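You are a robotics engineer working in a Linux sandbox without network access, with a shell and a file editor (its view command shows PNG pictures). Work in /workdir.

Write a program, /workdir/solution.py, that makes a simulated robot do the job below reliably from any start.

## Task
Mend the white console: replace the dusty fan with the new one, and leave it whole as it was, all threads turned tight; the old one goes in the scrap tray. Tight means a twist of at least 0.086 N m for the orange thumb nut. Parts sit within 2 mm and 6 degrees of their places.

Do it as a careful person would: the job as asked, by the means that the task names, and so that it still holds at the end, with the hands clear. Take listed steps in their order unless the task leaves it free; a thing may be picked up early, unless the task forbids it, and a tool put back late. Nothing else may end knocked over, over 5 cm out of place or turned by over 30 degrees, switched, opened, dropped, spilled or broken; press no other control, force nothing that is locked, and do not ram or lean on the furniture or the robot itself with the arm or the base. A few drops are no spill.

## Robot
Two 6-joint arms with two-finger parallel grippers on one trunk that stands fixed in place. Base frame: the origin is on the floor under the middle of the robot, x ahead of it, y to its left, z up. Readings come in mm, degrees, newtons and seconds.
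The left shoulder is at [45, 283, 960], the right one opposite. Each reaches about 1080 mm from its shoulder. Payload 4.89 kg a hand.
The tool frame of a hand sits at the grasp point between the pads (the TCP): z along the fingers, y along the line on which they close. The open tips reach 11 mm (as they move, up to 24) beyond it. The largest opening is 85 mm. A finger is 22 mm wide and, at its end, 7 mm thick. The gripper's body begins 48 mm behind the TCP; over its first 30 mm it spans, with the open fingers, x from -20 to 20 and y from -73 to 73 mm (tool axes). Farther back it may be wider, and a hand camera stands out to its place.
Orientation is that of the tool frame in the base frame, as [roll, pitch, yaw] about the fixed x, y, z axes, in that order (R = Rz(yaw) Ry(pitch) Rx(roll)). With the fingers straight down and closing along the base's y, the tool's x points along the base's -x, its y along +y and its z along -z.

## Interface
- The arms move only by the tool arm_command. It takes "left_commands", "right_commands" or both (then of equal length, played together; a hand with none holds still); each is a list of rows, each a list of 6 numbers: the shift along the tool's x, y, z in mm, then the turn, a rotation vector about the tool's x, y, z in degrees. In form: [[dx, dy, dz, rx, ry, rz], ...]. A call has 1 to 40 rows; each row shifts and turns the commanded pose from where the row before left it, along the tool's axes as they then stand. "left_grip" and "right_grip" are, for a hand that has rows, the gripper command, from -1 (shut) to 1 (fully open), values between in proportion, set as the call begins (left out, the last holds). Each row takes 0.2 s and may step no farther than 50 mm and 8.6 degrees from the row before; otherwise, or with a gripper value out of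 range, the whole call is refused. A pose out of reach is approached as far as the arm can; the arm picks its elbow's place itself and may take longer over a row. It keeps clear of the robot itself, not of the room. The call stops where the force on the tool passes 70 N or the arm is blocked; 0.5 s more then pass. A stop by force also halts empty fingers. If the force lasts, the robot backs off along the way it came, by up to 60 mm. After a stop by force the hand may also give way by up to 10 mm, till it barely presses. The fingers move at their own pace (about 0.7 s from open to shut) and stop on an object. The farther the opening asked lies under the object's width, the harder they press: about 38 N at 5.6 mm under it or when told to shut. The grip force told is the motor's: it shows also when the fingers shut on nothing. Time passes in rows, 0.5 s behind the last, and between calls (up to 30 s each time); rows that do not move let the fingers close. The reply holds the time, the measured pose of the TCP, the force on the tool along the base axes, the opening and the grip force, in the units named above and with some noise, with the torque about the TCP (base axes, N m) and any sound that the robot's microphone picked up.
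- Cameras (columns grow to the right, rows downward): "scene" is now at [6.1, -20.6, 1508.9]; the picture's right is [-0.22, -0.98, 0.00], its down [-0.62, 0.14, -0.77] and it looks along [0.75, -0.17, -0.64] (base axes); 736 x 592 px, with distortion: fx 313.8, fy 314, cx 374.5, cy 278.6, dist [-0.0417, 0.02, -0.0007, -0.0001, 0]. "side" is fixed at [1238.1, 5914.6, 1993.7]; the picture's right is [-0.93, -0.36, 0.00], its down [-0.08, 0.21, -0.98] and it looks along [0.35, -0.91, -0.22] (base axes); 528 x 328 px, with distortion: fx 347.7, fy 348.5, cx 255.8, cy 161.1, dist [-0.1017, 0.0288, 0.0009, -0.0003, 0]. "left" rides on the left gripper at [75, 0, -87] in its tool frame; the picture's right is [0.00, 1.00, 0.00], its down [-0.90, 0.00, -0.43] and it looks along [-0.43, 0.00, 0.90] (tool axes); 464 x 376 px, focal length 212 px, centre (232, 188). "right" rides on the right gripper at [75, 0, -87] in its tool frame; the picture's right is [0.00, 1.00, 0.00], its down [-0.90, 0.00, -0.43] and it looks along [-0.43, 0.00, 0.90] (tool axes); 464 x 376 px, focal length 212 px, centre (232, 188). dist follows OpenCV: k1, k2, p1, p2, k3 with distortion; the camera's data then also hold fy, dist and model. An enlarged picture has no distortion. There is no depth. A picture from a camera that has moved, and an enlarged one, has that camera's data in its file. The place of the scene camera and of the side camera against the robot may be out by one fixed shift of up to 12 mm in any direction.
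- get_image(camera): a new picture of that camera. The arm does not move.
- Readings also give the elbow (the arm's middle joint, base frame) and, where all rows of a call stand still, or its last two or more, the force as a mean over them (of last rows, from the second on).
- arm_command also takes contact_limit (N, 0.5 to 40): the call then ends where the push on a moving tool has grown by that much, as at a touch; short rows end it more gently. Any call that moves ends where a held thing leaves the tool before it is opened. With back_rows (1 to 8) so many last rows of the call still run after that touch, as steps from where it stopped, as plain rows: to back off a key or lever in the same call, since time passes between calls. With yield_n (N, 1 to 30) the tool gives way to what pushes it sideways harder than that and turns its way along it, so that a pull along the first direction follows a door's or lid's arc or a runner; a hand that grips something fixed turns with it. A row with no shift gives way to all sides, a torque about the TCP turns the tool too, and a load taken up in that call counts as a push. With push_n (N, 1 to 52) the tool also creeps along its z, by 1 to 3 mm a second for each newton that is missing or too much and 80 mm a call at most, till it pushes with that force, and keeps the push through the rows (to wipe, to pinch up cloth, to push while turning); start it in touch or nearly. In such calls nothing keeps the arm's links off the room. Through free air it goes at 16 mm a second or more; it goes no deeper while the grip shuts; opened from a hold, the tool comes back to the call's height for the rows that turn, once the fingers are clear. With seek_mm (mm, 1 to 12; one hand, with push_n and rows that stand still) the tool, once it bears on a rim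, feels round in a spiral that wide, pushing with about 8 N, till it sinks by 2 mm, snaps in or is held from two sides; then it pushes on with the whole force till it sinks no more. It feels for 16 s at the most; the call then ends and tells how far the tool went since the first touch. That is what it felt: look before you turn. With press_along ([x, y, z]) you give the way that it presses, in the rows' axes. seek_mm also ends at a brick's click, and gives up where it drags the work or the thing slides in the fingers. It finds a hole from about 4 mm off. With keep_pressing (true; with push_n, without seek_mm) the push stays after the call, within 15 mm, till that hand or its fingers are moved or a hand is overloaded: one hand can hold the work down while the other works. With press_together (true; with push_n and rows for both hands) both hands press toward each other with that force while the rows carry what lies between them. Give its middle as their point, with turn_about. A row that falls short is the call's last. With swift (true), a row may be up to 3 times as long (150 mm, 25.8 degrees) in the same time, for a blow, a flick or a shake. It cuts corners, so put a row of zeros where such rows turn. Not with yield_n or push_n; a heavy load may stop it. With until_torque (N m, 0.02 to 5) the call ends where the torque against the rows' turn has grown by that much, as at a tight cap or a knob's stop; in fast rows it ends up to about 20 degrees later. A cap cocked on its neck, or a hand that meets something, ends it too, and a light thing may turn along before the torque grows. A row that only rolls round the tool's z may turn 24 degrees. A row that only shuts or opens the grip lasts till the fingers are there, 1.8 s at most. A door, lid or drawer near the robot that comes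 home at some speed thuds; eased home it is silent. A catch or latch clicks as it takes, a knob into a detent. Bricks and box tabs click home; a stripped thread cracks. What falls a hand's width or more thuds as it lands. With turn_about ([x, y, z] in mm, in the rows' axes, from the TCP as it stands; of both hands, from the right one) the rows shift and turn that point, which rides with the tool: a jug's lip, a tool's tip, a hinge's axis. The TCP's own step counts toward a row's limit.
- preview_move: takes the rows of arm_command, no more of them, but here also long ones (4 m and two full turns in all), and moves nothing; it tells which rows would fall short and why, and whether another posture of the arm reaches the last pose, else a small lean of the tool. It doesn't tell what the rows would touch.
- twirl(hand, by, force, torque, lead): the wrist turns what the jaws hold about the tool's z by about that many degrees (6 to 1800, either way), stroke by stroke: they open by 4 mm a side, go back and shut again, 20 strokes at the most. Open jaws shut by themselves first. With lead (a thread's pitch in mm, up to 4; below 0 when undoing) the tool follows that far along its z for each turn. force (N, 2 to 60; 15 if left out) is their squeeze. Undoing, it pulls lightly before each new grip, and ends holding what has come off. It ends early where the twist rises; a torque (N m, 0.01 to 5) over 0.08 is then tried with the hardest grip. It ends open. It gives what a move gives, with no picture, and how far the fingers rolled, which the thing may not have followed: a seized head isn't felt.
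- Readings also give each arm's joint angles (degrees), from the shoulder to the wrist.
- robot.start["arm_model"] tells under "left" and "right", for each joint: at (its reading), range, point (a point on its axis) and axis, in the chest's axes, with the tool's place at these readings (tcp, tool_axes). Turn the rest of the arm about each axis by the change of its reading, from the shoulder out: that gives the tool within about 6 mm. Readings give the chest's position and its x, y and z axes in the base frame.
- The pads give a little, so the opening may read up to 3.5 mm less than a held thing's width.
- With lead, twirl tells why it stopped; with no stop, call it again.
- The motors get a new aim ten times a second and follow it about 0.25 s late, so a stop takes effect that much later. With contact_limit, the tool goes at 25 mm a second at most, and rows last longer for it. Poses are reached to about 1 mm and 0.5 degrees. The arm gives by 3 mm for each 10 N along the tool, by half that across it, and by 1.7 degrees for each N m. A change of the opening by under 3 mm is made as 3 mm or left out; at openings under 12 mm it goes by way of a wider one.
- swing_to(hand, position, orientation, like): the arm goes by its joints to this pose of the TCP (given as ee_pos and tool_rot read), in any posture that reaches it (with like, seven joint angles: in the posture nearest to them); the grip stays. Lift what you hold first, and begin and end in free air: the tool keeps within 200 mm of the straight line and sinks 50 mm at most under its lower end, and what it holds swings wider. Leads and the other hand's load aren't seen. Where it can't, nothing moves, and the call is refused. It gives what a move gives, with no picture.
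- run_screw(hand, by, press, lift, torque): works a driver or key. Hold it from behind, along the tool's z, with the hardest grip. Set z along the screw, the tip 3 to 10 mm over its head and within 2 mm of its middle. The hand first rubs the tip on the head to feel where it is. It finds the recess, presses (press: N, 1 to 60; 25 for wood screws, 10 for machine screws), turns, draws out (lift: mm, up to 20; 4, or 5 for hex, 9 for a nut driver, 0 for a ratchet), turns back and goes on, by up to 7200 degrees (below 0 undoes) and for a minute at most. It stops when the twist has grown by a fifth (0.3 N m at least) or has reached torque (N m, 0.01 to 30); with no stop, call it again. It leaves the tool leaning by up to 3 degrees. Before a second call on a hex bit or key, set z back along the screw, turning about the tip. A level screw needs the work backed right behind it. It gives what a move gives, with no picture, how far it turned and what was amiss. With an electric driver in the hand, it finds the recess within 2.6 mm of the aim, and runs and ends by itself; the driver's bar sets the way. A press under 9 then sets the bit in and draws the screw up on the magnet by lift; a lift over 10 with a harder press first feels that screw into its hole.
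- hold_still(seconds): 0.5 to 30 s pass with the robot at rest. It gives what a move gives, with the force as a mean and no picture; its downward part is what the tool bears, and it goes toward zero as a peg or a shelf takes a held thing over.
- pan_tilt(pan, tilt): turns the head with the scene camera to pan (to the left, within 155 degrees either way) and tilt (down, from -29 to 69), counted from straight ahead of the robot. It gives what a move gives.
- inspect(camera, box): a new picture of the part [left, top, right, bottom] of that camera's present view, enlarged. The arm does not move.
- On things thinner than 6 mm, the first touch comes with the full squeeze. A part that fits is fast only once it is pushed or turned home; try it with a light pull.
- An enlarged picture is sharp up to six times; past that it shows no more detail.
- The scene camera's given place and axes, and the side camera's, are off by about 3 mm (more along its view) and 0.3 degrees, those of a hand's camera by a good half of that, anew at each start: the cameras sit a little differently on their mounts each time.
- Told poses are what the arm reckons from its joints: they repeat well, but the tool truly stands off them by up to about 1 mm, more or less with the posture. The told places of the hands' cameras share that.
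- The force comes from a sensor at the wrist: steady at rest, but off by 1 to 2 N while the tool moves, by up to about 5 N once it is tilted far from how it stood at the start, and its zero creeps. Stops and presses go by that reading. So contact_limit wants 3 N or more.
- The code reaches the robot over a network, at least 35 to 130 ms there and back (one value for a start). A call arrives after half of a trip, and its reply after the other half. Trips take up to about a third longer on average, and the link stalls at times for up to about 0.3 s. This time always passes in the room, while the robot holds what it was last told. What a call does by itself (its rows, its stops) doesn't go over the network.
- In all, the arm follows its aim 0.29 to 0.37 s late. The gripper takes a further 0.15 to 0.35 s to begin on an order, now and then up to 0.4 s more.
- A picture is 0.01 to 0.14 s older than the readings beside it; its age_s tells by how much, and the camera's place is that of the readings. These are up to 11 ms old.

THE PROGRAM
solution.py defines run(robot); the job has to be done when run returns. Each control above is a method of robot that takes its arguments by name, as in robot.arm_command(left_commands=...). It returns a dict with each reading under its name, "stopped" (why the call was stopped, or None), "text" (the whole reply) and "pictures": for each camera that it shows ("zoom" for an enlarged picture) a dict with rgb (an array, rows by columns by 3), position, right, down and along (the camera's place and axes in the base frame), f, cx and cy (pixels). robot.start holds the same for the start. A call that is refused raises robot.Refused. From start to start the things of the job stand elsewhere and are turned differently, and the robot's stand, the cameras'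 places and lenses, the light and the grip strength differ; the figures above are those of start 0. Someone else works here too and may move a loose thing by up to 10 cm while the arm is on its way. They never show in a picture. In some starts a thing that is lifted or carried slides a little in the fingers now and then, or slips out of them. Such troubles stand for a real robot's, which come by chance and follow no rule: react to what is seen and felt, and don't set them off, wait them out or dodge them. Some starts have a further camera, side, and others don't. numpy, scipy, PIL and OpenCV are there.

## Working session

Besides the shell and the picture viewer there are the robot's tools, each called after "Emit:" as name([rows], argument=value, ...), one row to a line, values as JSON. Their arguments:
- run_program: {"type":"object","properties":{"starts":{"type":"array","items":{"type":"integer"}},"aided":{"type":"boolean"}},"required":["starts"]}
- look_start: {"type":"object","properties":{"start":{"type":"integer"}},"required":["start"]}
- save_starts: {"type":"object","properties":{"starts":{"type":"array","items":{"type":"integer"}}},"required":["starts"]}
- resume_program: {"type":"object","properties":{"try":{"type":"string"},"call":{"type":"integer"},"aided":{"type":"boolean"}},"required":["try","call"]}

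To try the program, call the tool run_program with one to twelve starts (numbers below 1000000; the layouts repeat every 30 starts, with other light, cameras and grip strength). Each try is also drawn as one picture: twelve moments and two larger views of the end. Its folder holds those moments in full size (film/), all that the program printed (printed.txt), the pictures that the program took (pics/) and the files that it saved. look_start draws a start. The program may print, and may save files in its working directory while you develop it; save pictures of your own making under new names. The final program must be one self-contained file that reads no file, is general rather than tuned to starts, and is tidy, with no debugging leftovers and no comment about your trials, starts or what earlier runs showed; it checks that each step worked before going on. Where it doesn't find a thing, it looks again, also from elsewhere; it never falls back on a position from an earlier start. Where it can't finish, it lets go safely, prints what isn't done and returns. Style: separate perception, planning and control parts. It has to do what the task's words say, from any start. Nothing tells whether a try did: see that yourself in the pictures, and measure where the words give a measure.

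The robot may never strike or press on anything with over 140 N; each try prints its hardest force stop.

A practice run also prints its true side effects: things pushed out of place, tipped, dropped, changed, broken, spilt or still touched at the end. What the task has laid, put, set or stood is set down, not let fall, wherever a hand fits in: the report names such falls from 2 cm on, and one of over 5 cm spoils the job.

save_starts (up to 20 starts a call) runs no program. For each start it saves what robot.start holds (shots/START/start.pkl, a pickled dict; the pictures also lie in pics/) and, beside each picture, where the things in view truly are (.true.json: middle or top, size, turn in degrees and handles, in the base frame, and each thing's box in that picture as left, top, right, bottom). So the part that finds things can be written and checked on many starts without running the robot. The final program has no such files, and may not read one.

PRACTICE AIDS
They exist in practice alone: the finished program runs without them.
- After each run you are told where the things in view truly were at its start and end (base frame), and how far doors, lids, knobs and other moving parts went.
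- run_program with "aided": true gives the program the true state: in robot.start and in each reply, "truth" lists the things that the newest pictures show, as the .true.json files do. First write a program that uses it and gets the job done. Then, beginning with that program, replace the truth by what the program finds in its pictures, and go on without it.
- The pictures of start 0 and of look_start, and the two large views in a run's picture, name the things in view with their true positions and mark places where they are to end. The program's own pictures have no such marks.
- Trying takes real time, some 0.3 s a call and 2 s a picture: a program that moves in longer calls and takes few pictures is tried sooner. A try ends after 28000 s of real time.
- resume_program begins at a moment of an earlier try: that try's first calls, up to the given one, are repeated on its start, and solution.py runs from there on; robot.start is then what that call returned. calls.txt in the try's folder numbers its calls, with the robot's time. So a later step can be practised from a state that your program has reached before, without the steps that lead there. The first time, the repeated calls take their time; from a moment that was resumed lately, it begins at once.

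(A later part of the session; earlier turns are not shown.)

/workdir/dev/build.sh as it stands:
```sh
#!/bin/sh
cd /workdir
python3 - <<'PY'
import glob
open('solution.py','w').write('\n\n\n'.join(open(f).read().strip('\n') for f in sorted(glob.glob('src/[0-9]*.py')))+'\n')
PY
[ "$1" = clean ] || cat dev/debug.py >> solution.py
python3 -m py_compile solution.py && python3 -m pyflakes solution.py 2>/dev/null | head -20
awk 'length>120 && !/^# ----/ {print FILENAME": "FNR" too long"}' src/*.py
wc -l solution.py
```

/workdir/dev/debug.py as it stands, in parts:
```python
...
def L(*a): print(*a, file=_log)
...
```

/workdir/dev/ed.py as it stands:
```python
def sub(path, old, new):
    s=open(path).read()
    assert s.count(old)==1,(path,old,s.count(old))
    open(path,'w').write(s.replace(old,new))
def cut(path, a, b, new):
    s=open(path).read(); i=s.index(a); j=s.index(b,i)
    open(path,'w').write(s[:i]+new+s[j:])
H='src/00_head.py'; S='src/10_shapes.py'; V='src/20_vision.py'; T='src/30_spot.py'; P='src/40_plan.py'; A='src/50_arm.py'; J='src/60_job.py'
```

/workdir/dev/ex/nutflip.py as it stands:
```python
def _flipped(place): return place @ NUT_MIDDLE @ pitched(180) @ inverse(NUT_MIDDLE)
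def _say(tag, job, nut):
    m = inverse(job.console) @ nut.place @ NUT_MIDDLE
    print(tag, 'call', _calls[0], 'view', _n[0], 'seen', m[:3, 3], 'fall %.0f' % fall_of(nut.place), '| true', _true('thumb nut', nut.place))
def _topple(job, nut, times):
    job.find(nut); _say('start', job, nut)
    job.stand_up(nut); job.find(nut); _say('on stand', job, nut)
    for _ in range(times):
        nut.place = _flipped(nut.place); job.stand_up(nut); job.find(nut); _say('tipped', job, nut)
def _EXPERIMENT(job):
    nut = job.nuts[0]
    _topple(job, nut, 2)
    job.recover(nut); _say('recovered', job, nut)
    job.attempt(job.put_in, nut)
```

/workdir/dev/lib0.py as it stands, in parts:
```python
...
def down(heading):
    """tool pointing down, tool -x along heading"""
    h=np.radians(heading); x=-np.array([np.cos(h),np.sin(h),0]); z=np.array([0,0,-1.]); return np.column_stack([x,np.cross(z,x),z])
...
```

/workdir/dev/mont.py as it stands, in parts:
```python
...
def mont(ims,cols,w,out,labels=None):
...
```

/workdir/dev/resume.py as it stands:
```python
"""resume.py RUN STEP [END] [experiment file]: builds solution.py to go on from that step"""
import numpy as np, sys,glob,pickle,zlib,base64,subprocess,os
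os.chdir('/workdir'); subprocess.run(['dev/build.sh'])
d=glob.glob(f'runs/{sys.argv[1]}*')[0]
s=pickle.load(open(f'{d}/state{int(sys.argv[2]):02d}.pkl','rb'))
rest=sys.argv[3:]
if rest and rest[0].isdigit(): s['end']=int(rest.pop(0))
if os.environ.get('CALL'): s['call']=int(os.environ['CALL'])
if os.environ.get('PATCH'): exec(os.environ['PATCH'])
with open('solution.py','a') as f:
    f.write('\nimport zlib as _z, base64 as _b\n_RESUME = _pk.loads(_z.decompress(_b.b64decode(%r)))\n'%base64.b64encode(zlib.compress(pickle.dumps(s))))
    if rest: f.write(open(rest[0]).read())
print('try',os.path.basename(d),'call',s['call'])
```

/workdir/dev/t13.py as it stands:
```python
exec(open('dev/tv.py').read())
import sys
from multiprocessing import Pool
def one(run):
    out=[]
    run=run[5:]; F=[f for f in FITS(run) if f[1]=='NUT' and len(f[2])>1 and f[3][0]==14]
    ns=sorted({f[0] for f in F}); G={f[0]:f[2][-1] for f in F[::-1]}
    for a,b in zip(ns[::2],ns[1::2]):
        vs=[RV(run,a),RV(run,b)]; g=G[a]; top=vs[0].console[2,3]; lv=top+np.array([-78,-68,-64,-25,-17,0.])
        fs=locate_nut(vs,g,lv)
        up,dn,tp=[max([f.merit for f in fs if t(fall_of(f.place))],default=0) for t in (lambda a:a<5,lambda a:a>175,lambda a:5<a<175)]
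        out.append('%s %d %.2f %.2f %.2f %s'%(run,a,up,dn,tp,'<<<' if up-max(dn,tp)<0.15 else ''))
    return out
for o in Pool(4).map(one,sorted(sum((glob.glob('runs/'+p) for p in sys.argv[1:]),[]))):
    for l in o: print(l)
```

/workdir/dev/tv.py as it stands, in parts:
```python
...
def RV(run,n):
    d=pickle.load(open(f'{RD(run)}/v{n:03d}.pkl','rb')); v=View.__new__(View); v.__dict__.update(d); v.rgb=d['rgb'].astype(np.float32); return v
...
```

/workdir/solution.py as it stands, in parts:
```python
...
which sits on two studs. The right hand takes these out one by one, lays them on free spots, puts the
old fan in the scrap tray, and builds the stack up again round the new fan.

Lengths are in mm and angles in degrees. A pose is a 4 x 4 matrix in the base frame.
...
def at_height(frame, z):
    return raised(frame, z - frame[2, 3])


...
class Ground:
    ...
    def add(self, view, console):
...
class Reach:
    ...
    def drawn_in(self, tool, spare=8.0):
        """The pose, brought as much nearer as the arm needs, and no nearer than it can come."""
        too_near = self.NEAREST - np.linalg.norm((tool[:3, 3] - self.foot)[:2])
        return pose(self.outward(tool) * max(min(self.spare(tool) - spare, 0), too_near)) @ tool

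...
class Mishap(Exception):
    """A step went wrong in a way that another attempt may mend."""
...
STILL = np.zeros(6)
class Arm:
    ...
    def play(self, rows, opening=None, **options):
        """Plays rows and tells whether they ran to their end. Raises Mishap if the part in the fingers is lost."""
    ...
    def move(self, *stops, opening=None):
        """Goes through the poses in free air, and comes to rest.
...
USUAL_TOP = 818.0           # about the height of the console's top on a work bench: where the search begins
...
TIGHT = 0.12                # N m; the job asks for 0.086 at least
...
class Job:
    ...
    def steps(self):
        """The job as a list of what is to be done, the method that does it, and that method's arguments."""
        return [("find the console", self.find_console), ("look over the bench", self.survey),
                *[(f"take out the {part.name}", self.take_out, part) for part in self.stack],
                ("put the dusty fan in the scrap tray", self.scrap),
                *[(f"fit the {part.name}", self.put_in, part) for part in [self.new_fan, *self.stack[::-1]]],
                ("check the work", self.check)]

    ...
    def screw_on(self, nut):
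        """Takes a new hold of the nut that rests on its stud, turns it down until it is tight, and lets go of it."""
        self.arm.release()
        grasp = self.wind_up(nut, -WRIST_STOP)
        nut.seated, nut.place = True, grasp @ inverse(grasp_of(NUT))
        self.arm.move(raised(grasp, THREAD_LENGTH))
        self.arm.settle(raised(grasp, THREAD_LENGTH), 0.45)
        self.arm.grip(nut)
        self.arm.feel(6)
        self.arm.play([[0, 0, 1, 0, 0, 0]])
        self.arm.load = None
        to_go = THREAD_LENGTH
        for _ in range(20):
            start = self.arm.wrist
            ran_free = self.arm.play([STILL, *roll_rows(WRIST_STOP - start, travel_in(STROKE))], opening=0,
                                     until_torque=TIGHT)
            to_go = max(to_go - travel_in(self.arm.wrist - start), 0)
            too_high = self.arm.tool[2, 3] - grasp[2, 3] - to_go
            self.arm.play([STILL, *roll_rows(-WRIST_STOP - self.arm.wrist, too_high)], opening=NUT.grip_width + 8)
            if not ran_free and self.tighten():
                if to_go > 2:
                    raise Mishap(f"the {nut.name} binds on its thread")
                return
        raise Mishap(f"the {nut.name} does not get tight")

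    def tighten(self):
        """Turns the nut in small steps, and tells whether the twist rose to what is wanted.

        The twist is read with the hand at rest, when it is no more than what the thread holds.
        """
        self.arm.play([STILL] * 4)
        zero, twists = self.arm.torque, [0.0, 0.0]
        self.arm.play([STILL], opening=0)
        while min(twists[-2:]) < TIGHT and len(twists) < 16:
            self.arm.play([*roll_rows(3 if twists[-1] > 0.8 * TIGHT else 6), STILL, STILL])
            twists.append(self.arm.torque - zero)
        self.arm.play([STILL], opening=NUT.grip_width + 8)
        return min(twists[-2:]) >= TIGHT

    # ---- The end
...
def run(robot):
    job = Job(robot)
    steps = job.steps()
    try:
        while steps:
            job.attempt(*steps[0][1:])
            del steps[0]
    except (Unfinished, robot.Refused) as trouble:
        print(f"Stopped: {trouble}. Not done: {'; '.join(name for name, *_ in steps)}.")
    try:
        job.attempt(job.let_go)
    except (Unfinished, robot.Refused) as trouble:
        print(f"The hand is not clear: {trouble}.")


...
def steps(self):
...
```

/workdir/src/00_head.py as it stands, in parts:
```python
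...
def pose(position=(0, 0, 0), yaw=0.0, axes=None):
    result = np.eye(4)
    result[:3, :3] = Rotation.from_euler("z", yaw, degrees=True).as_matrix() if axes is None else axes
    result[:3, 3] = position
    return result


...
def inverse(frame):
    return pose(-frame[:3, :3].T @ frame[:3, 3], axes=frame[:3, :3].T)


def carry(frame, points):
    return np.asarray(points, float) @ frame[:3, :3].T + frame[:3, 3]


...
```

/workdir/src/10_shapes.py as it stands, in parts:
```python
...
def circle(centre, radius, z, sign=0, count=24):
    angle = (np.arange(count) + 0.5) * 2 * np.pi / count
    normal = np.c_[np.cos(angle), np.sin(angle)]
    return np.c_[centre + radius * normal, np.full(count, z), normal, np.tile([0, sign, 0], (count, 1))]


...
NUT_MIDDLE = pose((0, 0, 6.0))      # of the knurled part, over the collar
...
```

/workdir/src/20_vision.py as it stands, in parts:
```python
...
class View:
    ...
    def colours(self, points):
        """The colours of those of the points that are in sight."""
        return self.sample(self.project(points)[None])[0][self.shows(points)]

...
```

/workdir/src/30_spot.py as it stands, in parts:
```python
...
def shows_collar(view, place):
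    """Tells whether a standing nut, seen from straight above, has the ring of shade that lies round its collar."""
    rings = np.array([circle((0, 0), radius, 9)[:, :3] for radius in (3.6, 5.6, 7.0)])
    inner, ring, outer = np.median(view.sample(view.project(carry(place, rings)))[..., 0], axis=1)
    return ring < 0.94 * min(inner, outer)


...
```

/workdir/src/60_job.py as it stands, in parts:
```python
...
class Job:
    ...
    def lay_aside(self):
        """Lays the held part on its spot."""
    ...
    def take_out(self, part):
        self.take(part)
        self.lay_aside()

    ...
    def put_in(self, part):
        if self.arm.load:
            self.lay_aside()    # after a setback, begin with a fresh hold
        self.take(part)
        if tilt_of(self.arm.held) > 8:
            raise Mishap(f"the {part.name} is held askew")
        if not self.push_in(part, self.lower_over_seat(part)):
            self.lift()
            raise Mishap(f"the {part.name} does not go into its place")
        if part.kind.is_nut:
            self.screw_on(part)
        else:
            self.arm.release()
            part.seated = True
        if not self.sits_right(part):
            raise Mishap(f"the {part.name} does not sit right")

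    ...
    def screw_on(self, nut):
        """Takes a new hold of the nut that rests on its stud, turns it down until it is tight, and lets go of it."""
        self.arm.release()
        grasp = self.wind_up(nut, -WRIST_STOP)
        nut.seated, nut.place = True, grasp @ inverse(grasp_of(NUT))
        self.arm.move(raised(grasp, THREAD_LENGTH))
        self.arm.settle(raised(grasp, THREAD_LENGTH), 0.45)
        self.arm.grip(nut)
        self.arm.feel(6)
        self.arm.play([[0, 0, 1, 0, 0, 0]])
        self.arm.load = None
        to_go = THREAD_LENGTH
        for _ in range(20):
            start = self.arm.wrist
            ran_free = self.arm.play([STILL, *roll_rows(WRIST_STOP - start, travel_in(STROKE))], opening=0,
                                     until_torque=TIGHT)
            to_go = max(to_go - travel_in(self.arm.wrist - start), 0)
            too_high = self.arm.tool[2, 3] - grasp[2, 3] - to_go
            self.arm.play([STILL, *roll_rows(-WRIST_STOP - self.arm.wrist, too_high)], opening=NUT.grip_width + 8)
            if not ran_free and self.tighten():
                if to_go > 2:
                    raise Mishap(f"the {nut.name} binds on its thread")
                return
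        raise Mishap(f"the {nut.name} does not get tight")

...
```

```bash
cd /workdir; grep "   console" runs/04[19]_*/log.txt | grep "852.3\|781.39\| 31.[79]" | cut -c1-90; python3 dev/resume.py $(grep -l "   console \[ 852.35" runs/04[19]_*/log.txt | cut -d/ -f2) 11 dev/ex/nutflip.py
```

```text
runs/041_start55/log.txt:   console [710.64  31.72 818.  ] y-44.88 t0.07 cam [ 1.51  0.56 
runs/041_start63/log.txt:   console [ 781.39 -180.2   817.81] y-45.17 t0.05 cam [ 0.88  1.
runs/041_start64/log.txt:   console [ 852.35 -110.13  817.8 ] y-44.74 t0.09 cam [-0.07  0.
runs/049_start85/log.txt:   console [710.42  31.94 817.8 ] y-45.01 t0.18 cam [ 0.13 -1.78 
1959 solution.py
try 041_start64 call 272
```

Emit:
resume_program(try="041_start64", call=272, aided=true)

```text
start 64: the program ran to its end; ended at 2369 s after 582 calls; force stops 0; side effects: none; picture: runs/057_start64/film.png
truly, at the start (base frame, mm): new fan middle [613.0, 47.0, 757.0], turned 82.0 degrees; fan hatch middle [852.0, -110.0, 821.0], turned -45.0 degrees; scrap top [767.0, 110.0, 754.0], turned -45.0 degrees; blue flat plug middle [654.0, 285.0, 749.0], turned 135.0 degrees; yellow small plug middle [675.0, 252.0, 749.0], turned 135.0 degrees; purple small plug middle [619.0, 304.0, 749.0], turned 135.0 degrees; red flat plug middle [599.0, 337.0, 749.0], turned 135.0 degrees; green small plug middle [565.0, 357.0, 749.0], turned 135.0 degrees; yellow lead middle [775.0, 352.0, 747.0]; purple lead middle [719.0, 404.0, 747.0]; blue lead middle [755.0, 386.0, 747.0]; lead mat middle [723.0, 408.0, 742.0], turned -45.0 degrees; scrap tray middle [767.0, 110.0, 762.0], turned -45.0 degrees; red lead middle [700.0, 438.0, 747.0]; green lead middle [665.0, 457.0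, 747.0]; white console middle [852.0, -110.0, 784.0], turned -45.0 degrees
truly, at the end (base frame, mm): new fan middle [853.0, -109.0, 783.0], turned 45.0 degrees; fan guard middle [852.0, -109.0, 796.0], turned -45.0 degrees; dust filter middle [565.0, 197.0, 747.0], turned -45.0 degrees; orange thumb nut middle [816.0, -110.0, 798.0], turned -86.0 degrees; orange thumb nut middle [888.0, -109.0, 798.0], turned -122.0 degrees; fan hatch middle [467.0, 104.0, 749.0], turned -45.0 degrees; dusty fan middle [766.0, 111.0, 761.0], turned -45.0 degrees; scrap top [767.0, 110.0, 754.0], turned -45.0 degrees; white console middle [852.0, -109.0, 784.0], turned -45.0 degrees; console work board middle [873.0, -88.0, 749.0], turned -45.0 degrees; scrap tray middle [767.0, 110.0, 762.0], turned -45.0 degrees; console leaflet middle [1107.0, 164.0, 873.0], turned -56.0 degrees
start call 276 view 2 seen [-162.89   -8.3   -61.33] fall 0 | true [-163.73   -8.36  -67.45] y-25.25 t0.09 tilt 0
on stand call 293 view 4 seen [-95.22  -0.32   6.34] fall 0 | true [-95.71  -0.23   0.45] y-24.25 t0.09 tilt 0
tipped call 310 view 6 seen [-95.97  -0.07   7.71] fall 90 | true [-95.01   0.48  -2.55] y-90.25 t0.09 tilt 90
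tipped call 327 view 8 seen [-98.3   -0.38   3.57] fall 0 | true [-98.54  -0.22   0.46] y-157.25 t0.09 tilt 180
recovered call 327 view 8 seen [-98.3   -0.38   3.57] fall 0 | true [-98.54  -0.22   0.46] y-157.25 t0.09 tilt 180
Setback: the first nut does not get tight.
Setback: the first nut does not get tight.
Setback: the first nut does not get tight.
Setback: the first nut does not get tight.
Setback: the first nut does not get tight.
Setback: the first nut does not get tight.
Setback: the first nut does not get tight.
Stopped: the first nut does not get tight. Not done: experiment.
time 2369.4 calls 854 views 29
```

```bash
cd /workdir; cat > /tmp/t.py <<'EOF'
exec(open('dev/tv.py').read())
ims=[];L=[]
for run,n in (('057',7),('057',8),('057',3),('057',4),('053',4),('053',5)):
    v=RV(run,n); ims.append(np.clip(v.rgb[:,:,::-1],0,255).astype(np.uint8)); L.append(f'{run} {n}')
mont(ims,3,520,'dev/t.png',L)
for run,n,p in (('057',7,(-98.3,-.38,3.57)),('057',8,(-98.3,-.38,3.57)),('057',3,(-95.22,-.32,6.34)),('053',4,(-94.12,.15,4.15))):
    v=RV(run,n); c=v.console@pose(p)@inverse(NUT_MIDDLE)
    print(run,n,[int(np.median(v.colours(carry(c,circle((0,0),r,10,0,48)[:,:3]))[:,0])) for r in np.arange(1,8.6,.5)])
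EOF
python3 /tmp/t.py; grep -n "NUT \(up\|top\)\|!!\|^put_in\|^screw_on\|^unscrew" runs/057_start64/log.txt | head -50
```

```text
057 7 [11, 13, 72, 207, 208, 208, 208, 208, 202, 192, 192, 199, 203, 201, 195, 148]
057 8 [41, 79, 93, 194, 194, 195, 194, 175, 174, 173, 176, 185, 192, 195, 176, 153]
057 3 [31, 28, 31, 203, 206, 206, 206, 206, 206, 206, 206, 206, 206, 205, 191, 100]
053 4 [31, 29, 29, 201, 204, 204, 203, 204, 200, 177, 188, 194, 199, 201, 182, 112]
16:    NUT upright 0.97 [-162.89   -8.3   -61.33] axis [ 0. -0.  1.] other 0.00
17:    NUT toppled 0.66 [-162.58   -8.45  -60.61] axis [-0.36 -0.69 -0.63] other 0.66
46:    NUT upright 0.93 [-95.22  -0.32   6.34] axis [ 0. -0.  1.] other 0.00
47:    NUT toppled 0.74 [-95.31  -0.55   6.79] axis [ 0.72 -0.09 -0.69] other 0.74
77:    NUT upright 0.28 [-99.74   0.01  11.98] axis [ 0. -0.  1.] other 0.00
78:    NUT toppled 0.79 [-95.97  -0.07   7.71] axis [-1.  0. -0.] other 0.68
111:    NUT upright 0.74 [-98.3   -0.38   3.57] axis [ 0. -0.  1.] other 0.00
112:    NUT upturned 0.73 [-98.3   -0.39   3.58] axis [-0.  0. -1.] other 0.00
113:    NUT toppled 0.74 [-98.39  -0.58   4.32] axis [-0.71  0.08  0.7 ] other 0.74
115:put_in first nut t630 #327
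125:    NUT upright 0.90 [-98.31  -0.17   4.41] axis [ 0. -0.  1.] other 0.00
126:    NUT upturned 0.06 [-93.98  -0.16  -3.3 ] axis [-0.  0. -1.] other 0.00
127:    NUT toppled 0.71 [-98.44  -0.45   4.88] axis [ 0.75 -0.08 -0.66] other 0.71
156:screw_on first nut t660 #345
234:!! screw_on Mishap the first nut does not get tight
235:!! put_in Mishap the first nut does not get tight
236:put_in first nut t842 #392
245:unscrew first nut t848 #397
285:screw_on first nut t915 #422
367:!! screw_on Mishap the first nut does not get tight
368:!! put_in Mishap the first nut does not get tight
369:put_in first nut t1096 #469
378:unscrew first nut t1102 #474
416:screw_on first nut t1168 #498
492:!! screw_on Mishap the first nut does not get tight
493:!! put_in Mishap the first nut does not get tight
494:put_in first nut t1353 #546
503:unscrew first nut t1358 #551
542:screw_on first nut t1422 #574
616:!! screw_on Mishap the first nut does not get tight
617:!! put_in Mishap the first nut does not get tight
618:put_in first nut t1603 #622
627:unscrew first nut t1609 #627
670:screw_on first nut t1675 #651
747:!! screw_on Mishap the first nut does not get tight
748:!! put_in Mishap the first nut does not get tight
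749:put_in first nut t1857 #698
758:unscrew first nut t1862 #703
799:screw_on first nut t1926 #726
870:!! screw_on Mishap the first nut does not get tight
871:!! put_in Mishap the first nut does not get tight
872:put_in first nut t2110 #775
881:unscrew first nut t2115 #780
921:screw_on first nut t2180 #803
1000:!! screw_on Mishap the first nut does not get tight
1001:!! put_in Mishap the first nut does not get tight
```

View /workdir/dev/t.png

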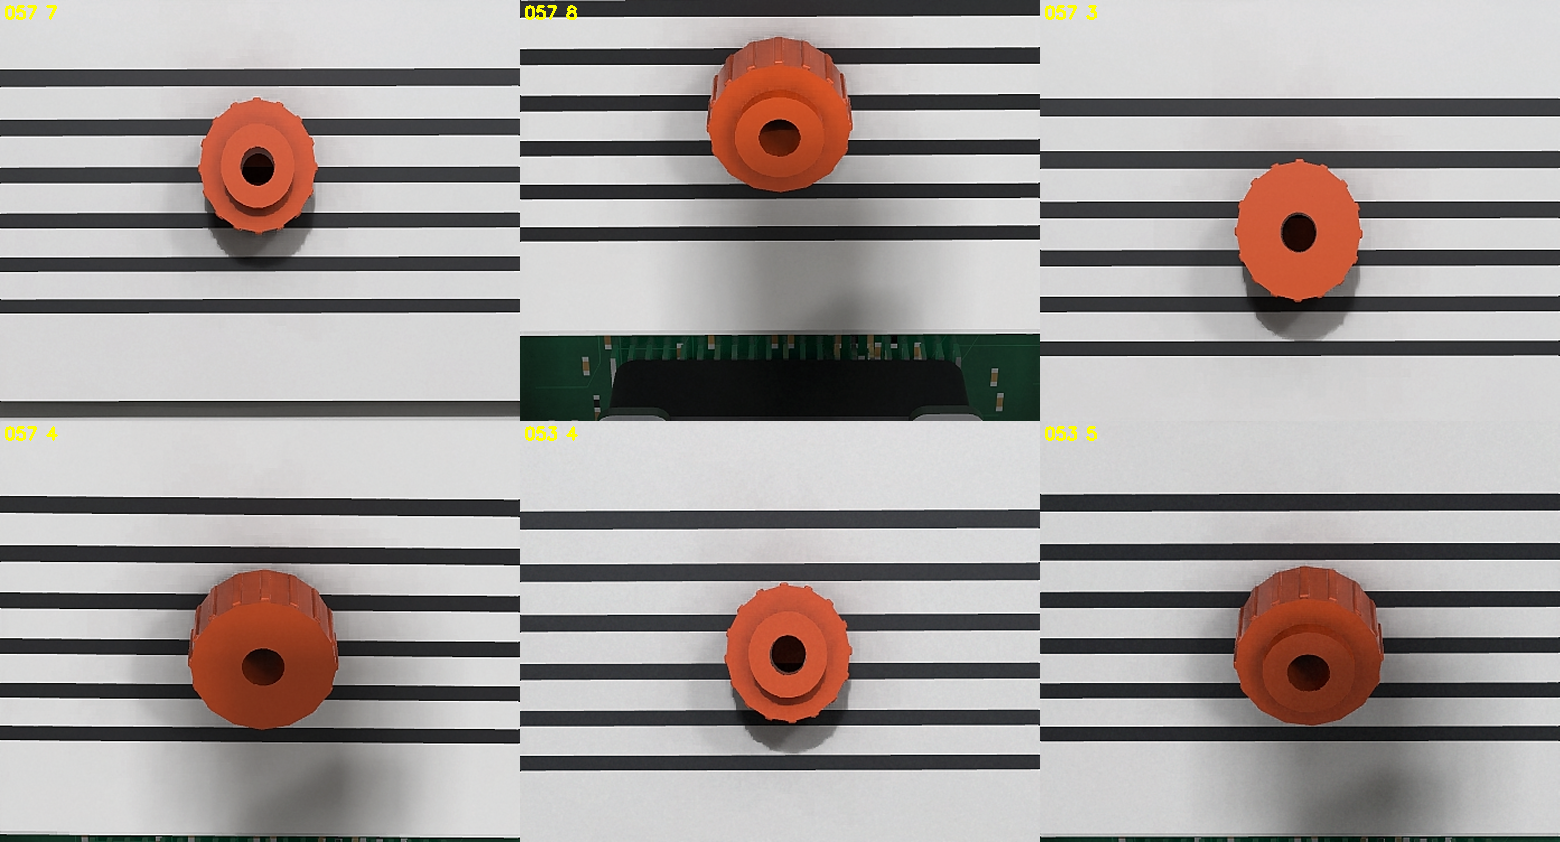

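```bash
cd /workdir; for f in runs/04[129]_*/log.txt; do awk '/^screw_on/{if(n)print n; n=0} /torque/{n++} END{print n}' $f; done | sort -n | uniq -c; cat > /tmp/e.py <<'EOF'
exec(open('dev/ed.py').read())
sub(T,"ring < 0.94 * min","ring < 0.975 * min")
sub(J,'''        if self.arm.load:
            self.lay_aside()    # after a setback, begin with a fresh hold
''','''        if self.arm.load or part.seated and part.kind.is_nut:
            self.take_out(self.arm.load or part)    # after a setback, begin with a fresh look and a fresh hold
''')
sub(J,"for _ in range(20):\n            start","for _ in range(12):\n            start")
EOF
python3 /tmp/e.py; python3 dev/t13.py '05[1-7]_*' | paste - - - -; sed -n '/^tighten/,+12p' runs/049_start80/log.txt | cut -c1-160 | head -40
```

```text
      2 
     65 7
      3 8
051_start84 1 0.94 0.30 0.65 	051_start84 3 0.92 0.00 0.76 	051_start84 5 0.27 0.00 0.79 <<<	051_start84 7 0.45 0.87 0.77 <<<
051_start84 9 0.28 0.21 0.79 <<<	051_start84 11 0.97 0.05 0.74 	051_start84 13 0.94 0.00 0.76 	052_start84 1 0.93 0.13 0.69 
052_start84 5 0.92 0.00 0.68 	052_start84 9 0.97 0.00 0.75 	052_start84 13 0.93 0.00 0.63 	052_start84 17 0.33 0.80 0.80 <<<
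052_start84 32 0.46 0.87 0.80 <<<	053_start84 2 0.45 0.91 0.70 <<<	053_start84 4 0.24 0.92 0.76 <<<	053_start84 6 0.28 0.00 0.80 <<<
053_start84 8 0.98 0.00 0.75 	054_start84 1 0.95 0.00 0.66 	054_start84 5 0.78 0.00 0.75 <<<	054_start84 21 0.97 0.00 0.75 
054_start84 38 0.98 0.15 0.63 	054_start84 43 0.95 0.15 0.65 	054_start84 47 0.92 0.19 0.63 	054_start84 59 0.95 0.00 0.75 
054_start84 73 0.90 0.14 0.67 	054_start84 78 0.93 0.31 0.66 	054_start84 80 0.97 0.00 0.63 	055_start78 1 0.94 0.30 0.67 
055_start78 3 0.94 0.00 0.74 	055_start78 5 0.22 0.13 0.74 <<<	055_start78 9 0.24 0.00 0.72 <<<	055_start78 11 0.19 0.15 0.76 <<<
055_start78 13 0.25 0.00 0.78 <<<	055_start78 17 0.25 0.00 0.66 <<<	055_start78 19 0.27 0.00 0.72 <<<	055_start78 21 0.26 0.00 0.65 <<<
055_start78 23 0.26 0.00 0.66 <<<	055_start78 25 0.29 0.21 0.68 <<<	055_start78 27 0.24 0.23 0.70 <<<	055_start78 29 0.26 0.00 0.72 <<<
056_start78 1 0.96 0.00 0.63 	056_start78 3 0.92 0.00 0.73 	056_start78 5 0.28 0.00 0.78 <<<	056_start78 9 0.24 0.20 0.70 <<<
056_start78 11 0.20 0.00 0.78 <<<	056_start78 13 0.93 0.00 0.72 	056_start78 15 0.91 0.15 0.69 	056_start78 17 0.98 0.00 0.73 
056_start78 19 0.28 0.00 0.78 <<<	056_start78 23 0.30 0.21 0.67 <<<	056_start78 25 0.17 0.18 0.74 <<<	056_start78 27 0.97 0.00 0.77 
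056_start78 29 0.93 0.00 0.66 	057_start64 1 0.97 0.00 0.66 	057_start64 3 0.90 0.00 0.74 	057_start64 5 0.27 0.00 0.79 <<<
057_start64 7 0.39 0.76 0.73 <<<	057_start64 9 0.25 0.90 0.72 <<<		
tighten  t533 #264
  #265 t535  n4 {} [24.96 24.98  0.76] y-124.74 t0.34 j-170 F [0.4, -0.2, 0.2] Tz 0.01 w 23.7 0.1 
  #266 t536  n1 {'t_grip': -1.0} [25.11 24.84  0.76] y-124.74 t0.34 j-170 F [0.6, -1.1, 0.3] Tz -0.01 w 15.7 36.3 
  #267 t537  n3 {} [25.18 24.91  0.76] y-130.74 t0.33 j-164 F [0.0, 0.1, -0.2] Tz -0.03 w 15.2 35.4 
      TRUE orange thumb nut [ 25.09  24.81 -25.44] y-68.94 t0.07 tilt 0 {}
  #268 t538  n3 {} [25.11 24.84  0.76] y-136.64 t0.33 j-158 F [1.2, 0.0, 0.3] Tz 0.04 w 14.7 36.0 
      TRUE orange thumb nut [ 25.09  24.81 -25.44] y-70.94 t0.07 tilt 0 {}
  #269 t540  n3 {} [25.11 24.84  0.66] y-142.64 t0.32 j-152 F [0.1, -1.1, 0.1] Tz 0.06 w 14.7 36.0 
      TRUE orange thumb nut [ 25.09  24.81 -25.44] y-75.94 t0.07 tilt 0 {}
  #270 t541  n3 {} [25.04 24.91  0.66] y-148.64 t0.23 j-146 F [0.3, -0.2, 0.2] Tz 0.06 w 14.7 35.9 
      TRUE orange thumb nut [ 25.09  24.81 -25.44] y-81.94 t0.07 tilt 0 {}
  #271 t542  n3 {} [24.96 24.84  0.66] y-154.44 t0.23 j-140 F [0.4, -1.6, 0.5] Tz 0.06 w 14.7 35.3 
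      TRUE orange thumb nut [ 25.09  24.81 -25.44] y-86.94 t0.07 tilt 0 {}
tighten  t702 #354
  #355 t703  n4 {} [-25.34 -25.52   0.57] y-123.90 t0.35 j-168 F [0.1, -0.5, -0.1] Tz 0.0 w 24.3 0.2 
  #356 t705  n1 {'t_grip': -1.0} [-25.27 -25.59   0.57] y-123.90 t0.35 j-168 F [0.1, -1.3, -0.1] Tz -0.01 w 15.7 35.7 
  #357 t706  n3 {} [-25.2  -25.52   0.57] y-129.80 t0.26 j-162 F [-0.5, -0.6, 0.9] Tz 0.02 w 14.7 35.7 
  #358 t707  n3 {} [-25.2  -25.52   0.57] y-135.70 t0.23 j-156 F [1.3, -0.6, -0.2] Tz 0.02 w 14.7 36.0 
      TRUE orange thumb nut [-24.36 -24.69 -25.33] y-114.90 t0.05 tilt 0 {}
  #359 t709  n3 {} [-25.34 -25.52   0.47] y-141.60 t0.14 j-151 F [0.4, -0.4, -0.4] Tz 0.05 w 14.7 35.6 
      TRUE orange thumb nut [-24.36 -24.69 -25.33] y-119.90 t0.05 tilt 0 {}
  #360 t710  n3 {} [-25.27 -25.45   0.47] y-147.70 t0.15 j-144 F [0.4, -0.8, -0.3] Tz 0.07 w 14.7 35.4 
      TRUE orange thumb nut [-24.36 -24.69 -25.33] y-124.90 t0.05 tilt 0 {}
  #361 t711  n3 {} [-25.27 -25.45   0.47] y-153.50 t0.13 j-139 F [0.3, 0.1, -0.2] Tz 0.09 w 14.7 35.6 
      TRUE orange thumb nut [-24.36 -24.69 -25.33] y-129.90 t0.05 tilt 0 {}
  #362 t713  n3 {} [-25.27 -25.45   0.47] y-159.80 t0.23 j-132 F [0.4, 0.2, 0.2] Tz 0.09 w 14.7 35.7 
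```

```bash
cd /workdir; cat > /tmp/e.py <<'EOF'
exec(open('dev/ed.py').read())
sub(H,'''old fan in the scrap tray, and builds the stack up again round the new fan.
''','''old fan in the scrap tray, and builds the stack up again round the new fan. A part that has slipped or
been moved is looked for and taken anew. The left hand only helps to turn over one that lies upside down.
''')
sub(J,'''            if not ran_free and self.tighten():
                if to_go > 2:
                    raise Mishap(f"the {nut.name} binds on its thread")
                return
''','''            torque = 0.0 if ran_free else self.tighten()
            if torque >= TIGHT and to_go > 2:
                raise Mishap(f"the {nut.name} binds on its thread")
            if torque >= TIGHT:
                print(f"The {nut.name} is tight: it holds a twist of {torque:.2f} N m.")
                return
''')
sub(J,'''        """Turns the nut in small steps, and tells whether the twist rose to what is wanted.
''','''        """Turns the nut in small steps until it is tight, as far as one stroke goes, and gives the twist it holds.
''')
sub(J,"        return min(twists[-2:]) >= TIGHT\n","        return min(twists[-2:])\n")
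sub(J,'''            self.lay_aside()
        self.arm.move(self.arm.reach.drawn_in(at_height(self.arm.tool, USUAL_TOP''','''            self.lay_aside()
        self.arm.play([STILL], opening=self.arm.width + 8)
        self.arm.move(self.arm.reach.drawn_in(at_height(self.arm.tool, USUAL_TOP''')
sub(J,'''            del steps[0]
''','''            del steps[0]
        print("The new fan is in, the console is closed, and the dusty fan lies in the scrap tray.")
''')
EOF
python3 /tmp/e.py; dev/build.sh clean; python3 - <<'EOF'
import re,ast
s=open('/workdir/solution.py').read(); t=ast.parse(s)
names=set()
for n in ast.walk(t):
    if isinstance(n,(ast.FunctionDef,ast.ClassDef)): names.add(n.name)
for n in t.body:
    if isinstance(n,ast.Assign):
        for x in ast.walk(n.targets[0]):
            if isinstance(x,ast.Name): names.add(x.id)
print([n for n in names if len(re.findall(r'\b'+n+r'\b',s))<2])
print([l for l in s.split('\n') if '#' in l and '====' not in l and '----' not in l])
EOF
rm -rf dev/src_bak_d; cp -r src dev/src_bak_d
```

```text
1838 solution.py
[]
['# Poses', '# Perception: what the things look like', "# A shape is a set of points on a thing's edges, one row each: position (3), the normal in the plane of", '# the edge (3), a sign (1 if the normal points to the brighter side, -1 to the darker, 0 if unknown) and', '# a side (1 if the edge shows only where its normal points toward the camera, -1 only away from it).', '    half: tuple             # half of its length and of its width', '    face: float             # the height of the face that holds most of the shape', '    period: float           # it looks the same after a turn by this much', '    grain: float = 1.0      # the size of a pixel in a search for it', '    channel: tuple = (0.3, 0.5, 0.2)    #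 the mix of red, green and blue to which the signs apply', '    grip_floor: float = 0.0             # the height down to which the finger tips may reach', '    good: float = 0.7                   # the least quality of a true fit', '    thickness: float = 0.0              # of its rim, which ends at the face', "STUD_PITCH = 25.0           # the studs stand this far from the middle along both of the console's axes", 'STEEP = 15.0                # a nut that is tilted by more than this has fallen over', "MESH_PITCH = 2.2            # of the dust filter's wires", 'NUT_MIDDLE = pose((0, 0, 6.0))      # of the knurled part, over the collar', "# The console's frame sits in the middle of its top, with x along its length. Heights count from there.", '# Perception: pictures and fits', '        self.screens = []   # further things in the way, as a pose and boxes in it', '    quality: float      # the share of the points in sight that lie on an edge', '    seen: float         # the share of the points that are in sight', 'LYING = np.array([10, 10, 0.05, 0.05, 0.05, 10])    # the slack of a thing on a known face', 'HELD = np.array([10, 10, 3.0, 0.3, 3.0, 10])        # between the pads it can tilt about its y alone', '        poses += [guess @ pose(yaw=90)]     # the outline is square, or nearly', '        if kind.is_nut:      # a nut is too small for its size in one picture to tell its height', '# Perception: finding things from afar', '        quality = 0.85 * np.exp(-(misfit(middle)[0] / scale / 0.9) ** 2).mean()   # outlines tell less than edges', '    colour: object          # a test that the colours at the marks pass', '    seat: np.ndarray = None     # its pose in the console', '    rim: float = 0.0            # the height over the seat at which it meets what guides it', '    push: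 float = 10.0          # the force in N that takes it home', '    place: np.ndarray = None    # where it was last seen, laid or held', "    FRONT, BACK = -190.0, 120.0     # the bench is used no farther than this from the console's middle line", '# Planning', 'DOWN = pose(axes=np.diag([-1.0, 1.0, -1.0]))    # the tool over a frame: fingers down, closing along its y', "TRAVEL = 50.0           # the TCP's height over the console's top on its way from place to place", 'OVERVIEW = 160.0        # the same for pictures of the whole mat', 'WRIST_STOP = 168.0      # the last joint is used up to this far either way', '    NEAREST = 240.0     # any nearer to its foot, the hand would meet the robot', '        room = 22 if other.grip_width > other.half[0] else 8    # some are taken by their outside', '# Control', "        self.load, self.held = None, None   # the part in the fingers, and its pose in the tool's frame", '        self.wrist = reading("joint angles")[-1] * (-1 if self.side == "left" else 1)    # the arms are mirrored', '# The job', "USUAL_TOP = 818.0           # about the height of the console's top on a work bench: where the search begins", 'REST = (400.0, 640.0, 1150.0)   # where the left hand waits', "HANDOVER = (-170.0, -30.0, 80.0)    # where the hands pass a part to each other, in the console's frame", "HANDOVER_TILT = 25.0        # the part is tilted up toward the left hand, to spare that arm's wrist", "NUT_STAND = (-95.0, 0.0, 0.0)   # where a fallen nut is stood up again, in the console's frame", 'TIGHT = 0.12                # N m; the job asks for 0.086 at least', 'THREAD_LENGTH = 4.0         # a nut takes this far over its seat', '                foot = at_height(foot, self.top + FAN_SEAT - 2.5)   # keeps the finger tips over the heat sink', '            self.take_out(self.arm.load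 or part)    # after a setback, begin with a fresh look and a fresh hold']
```

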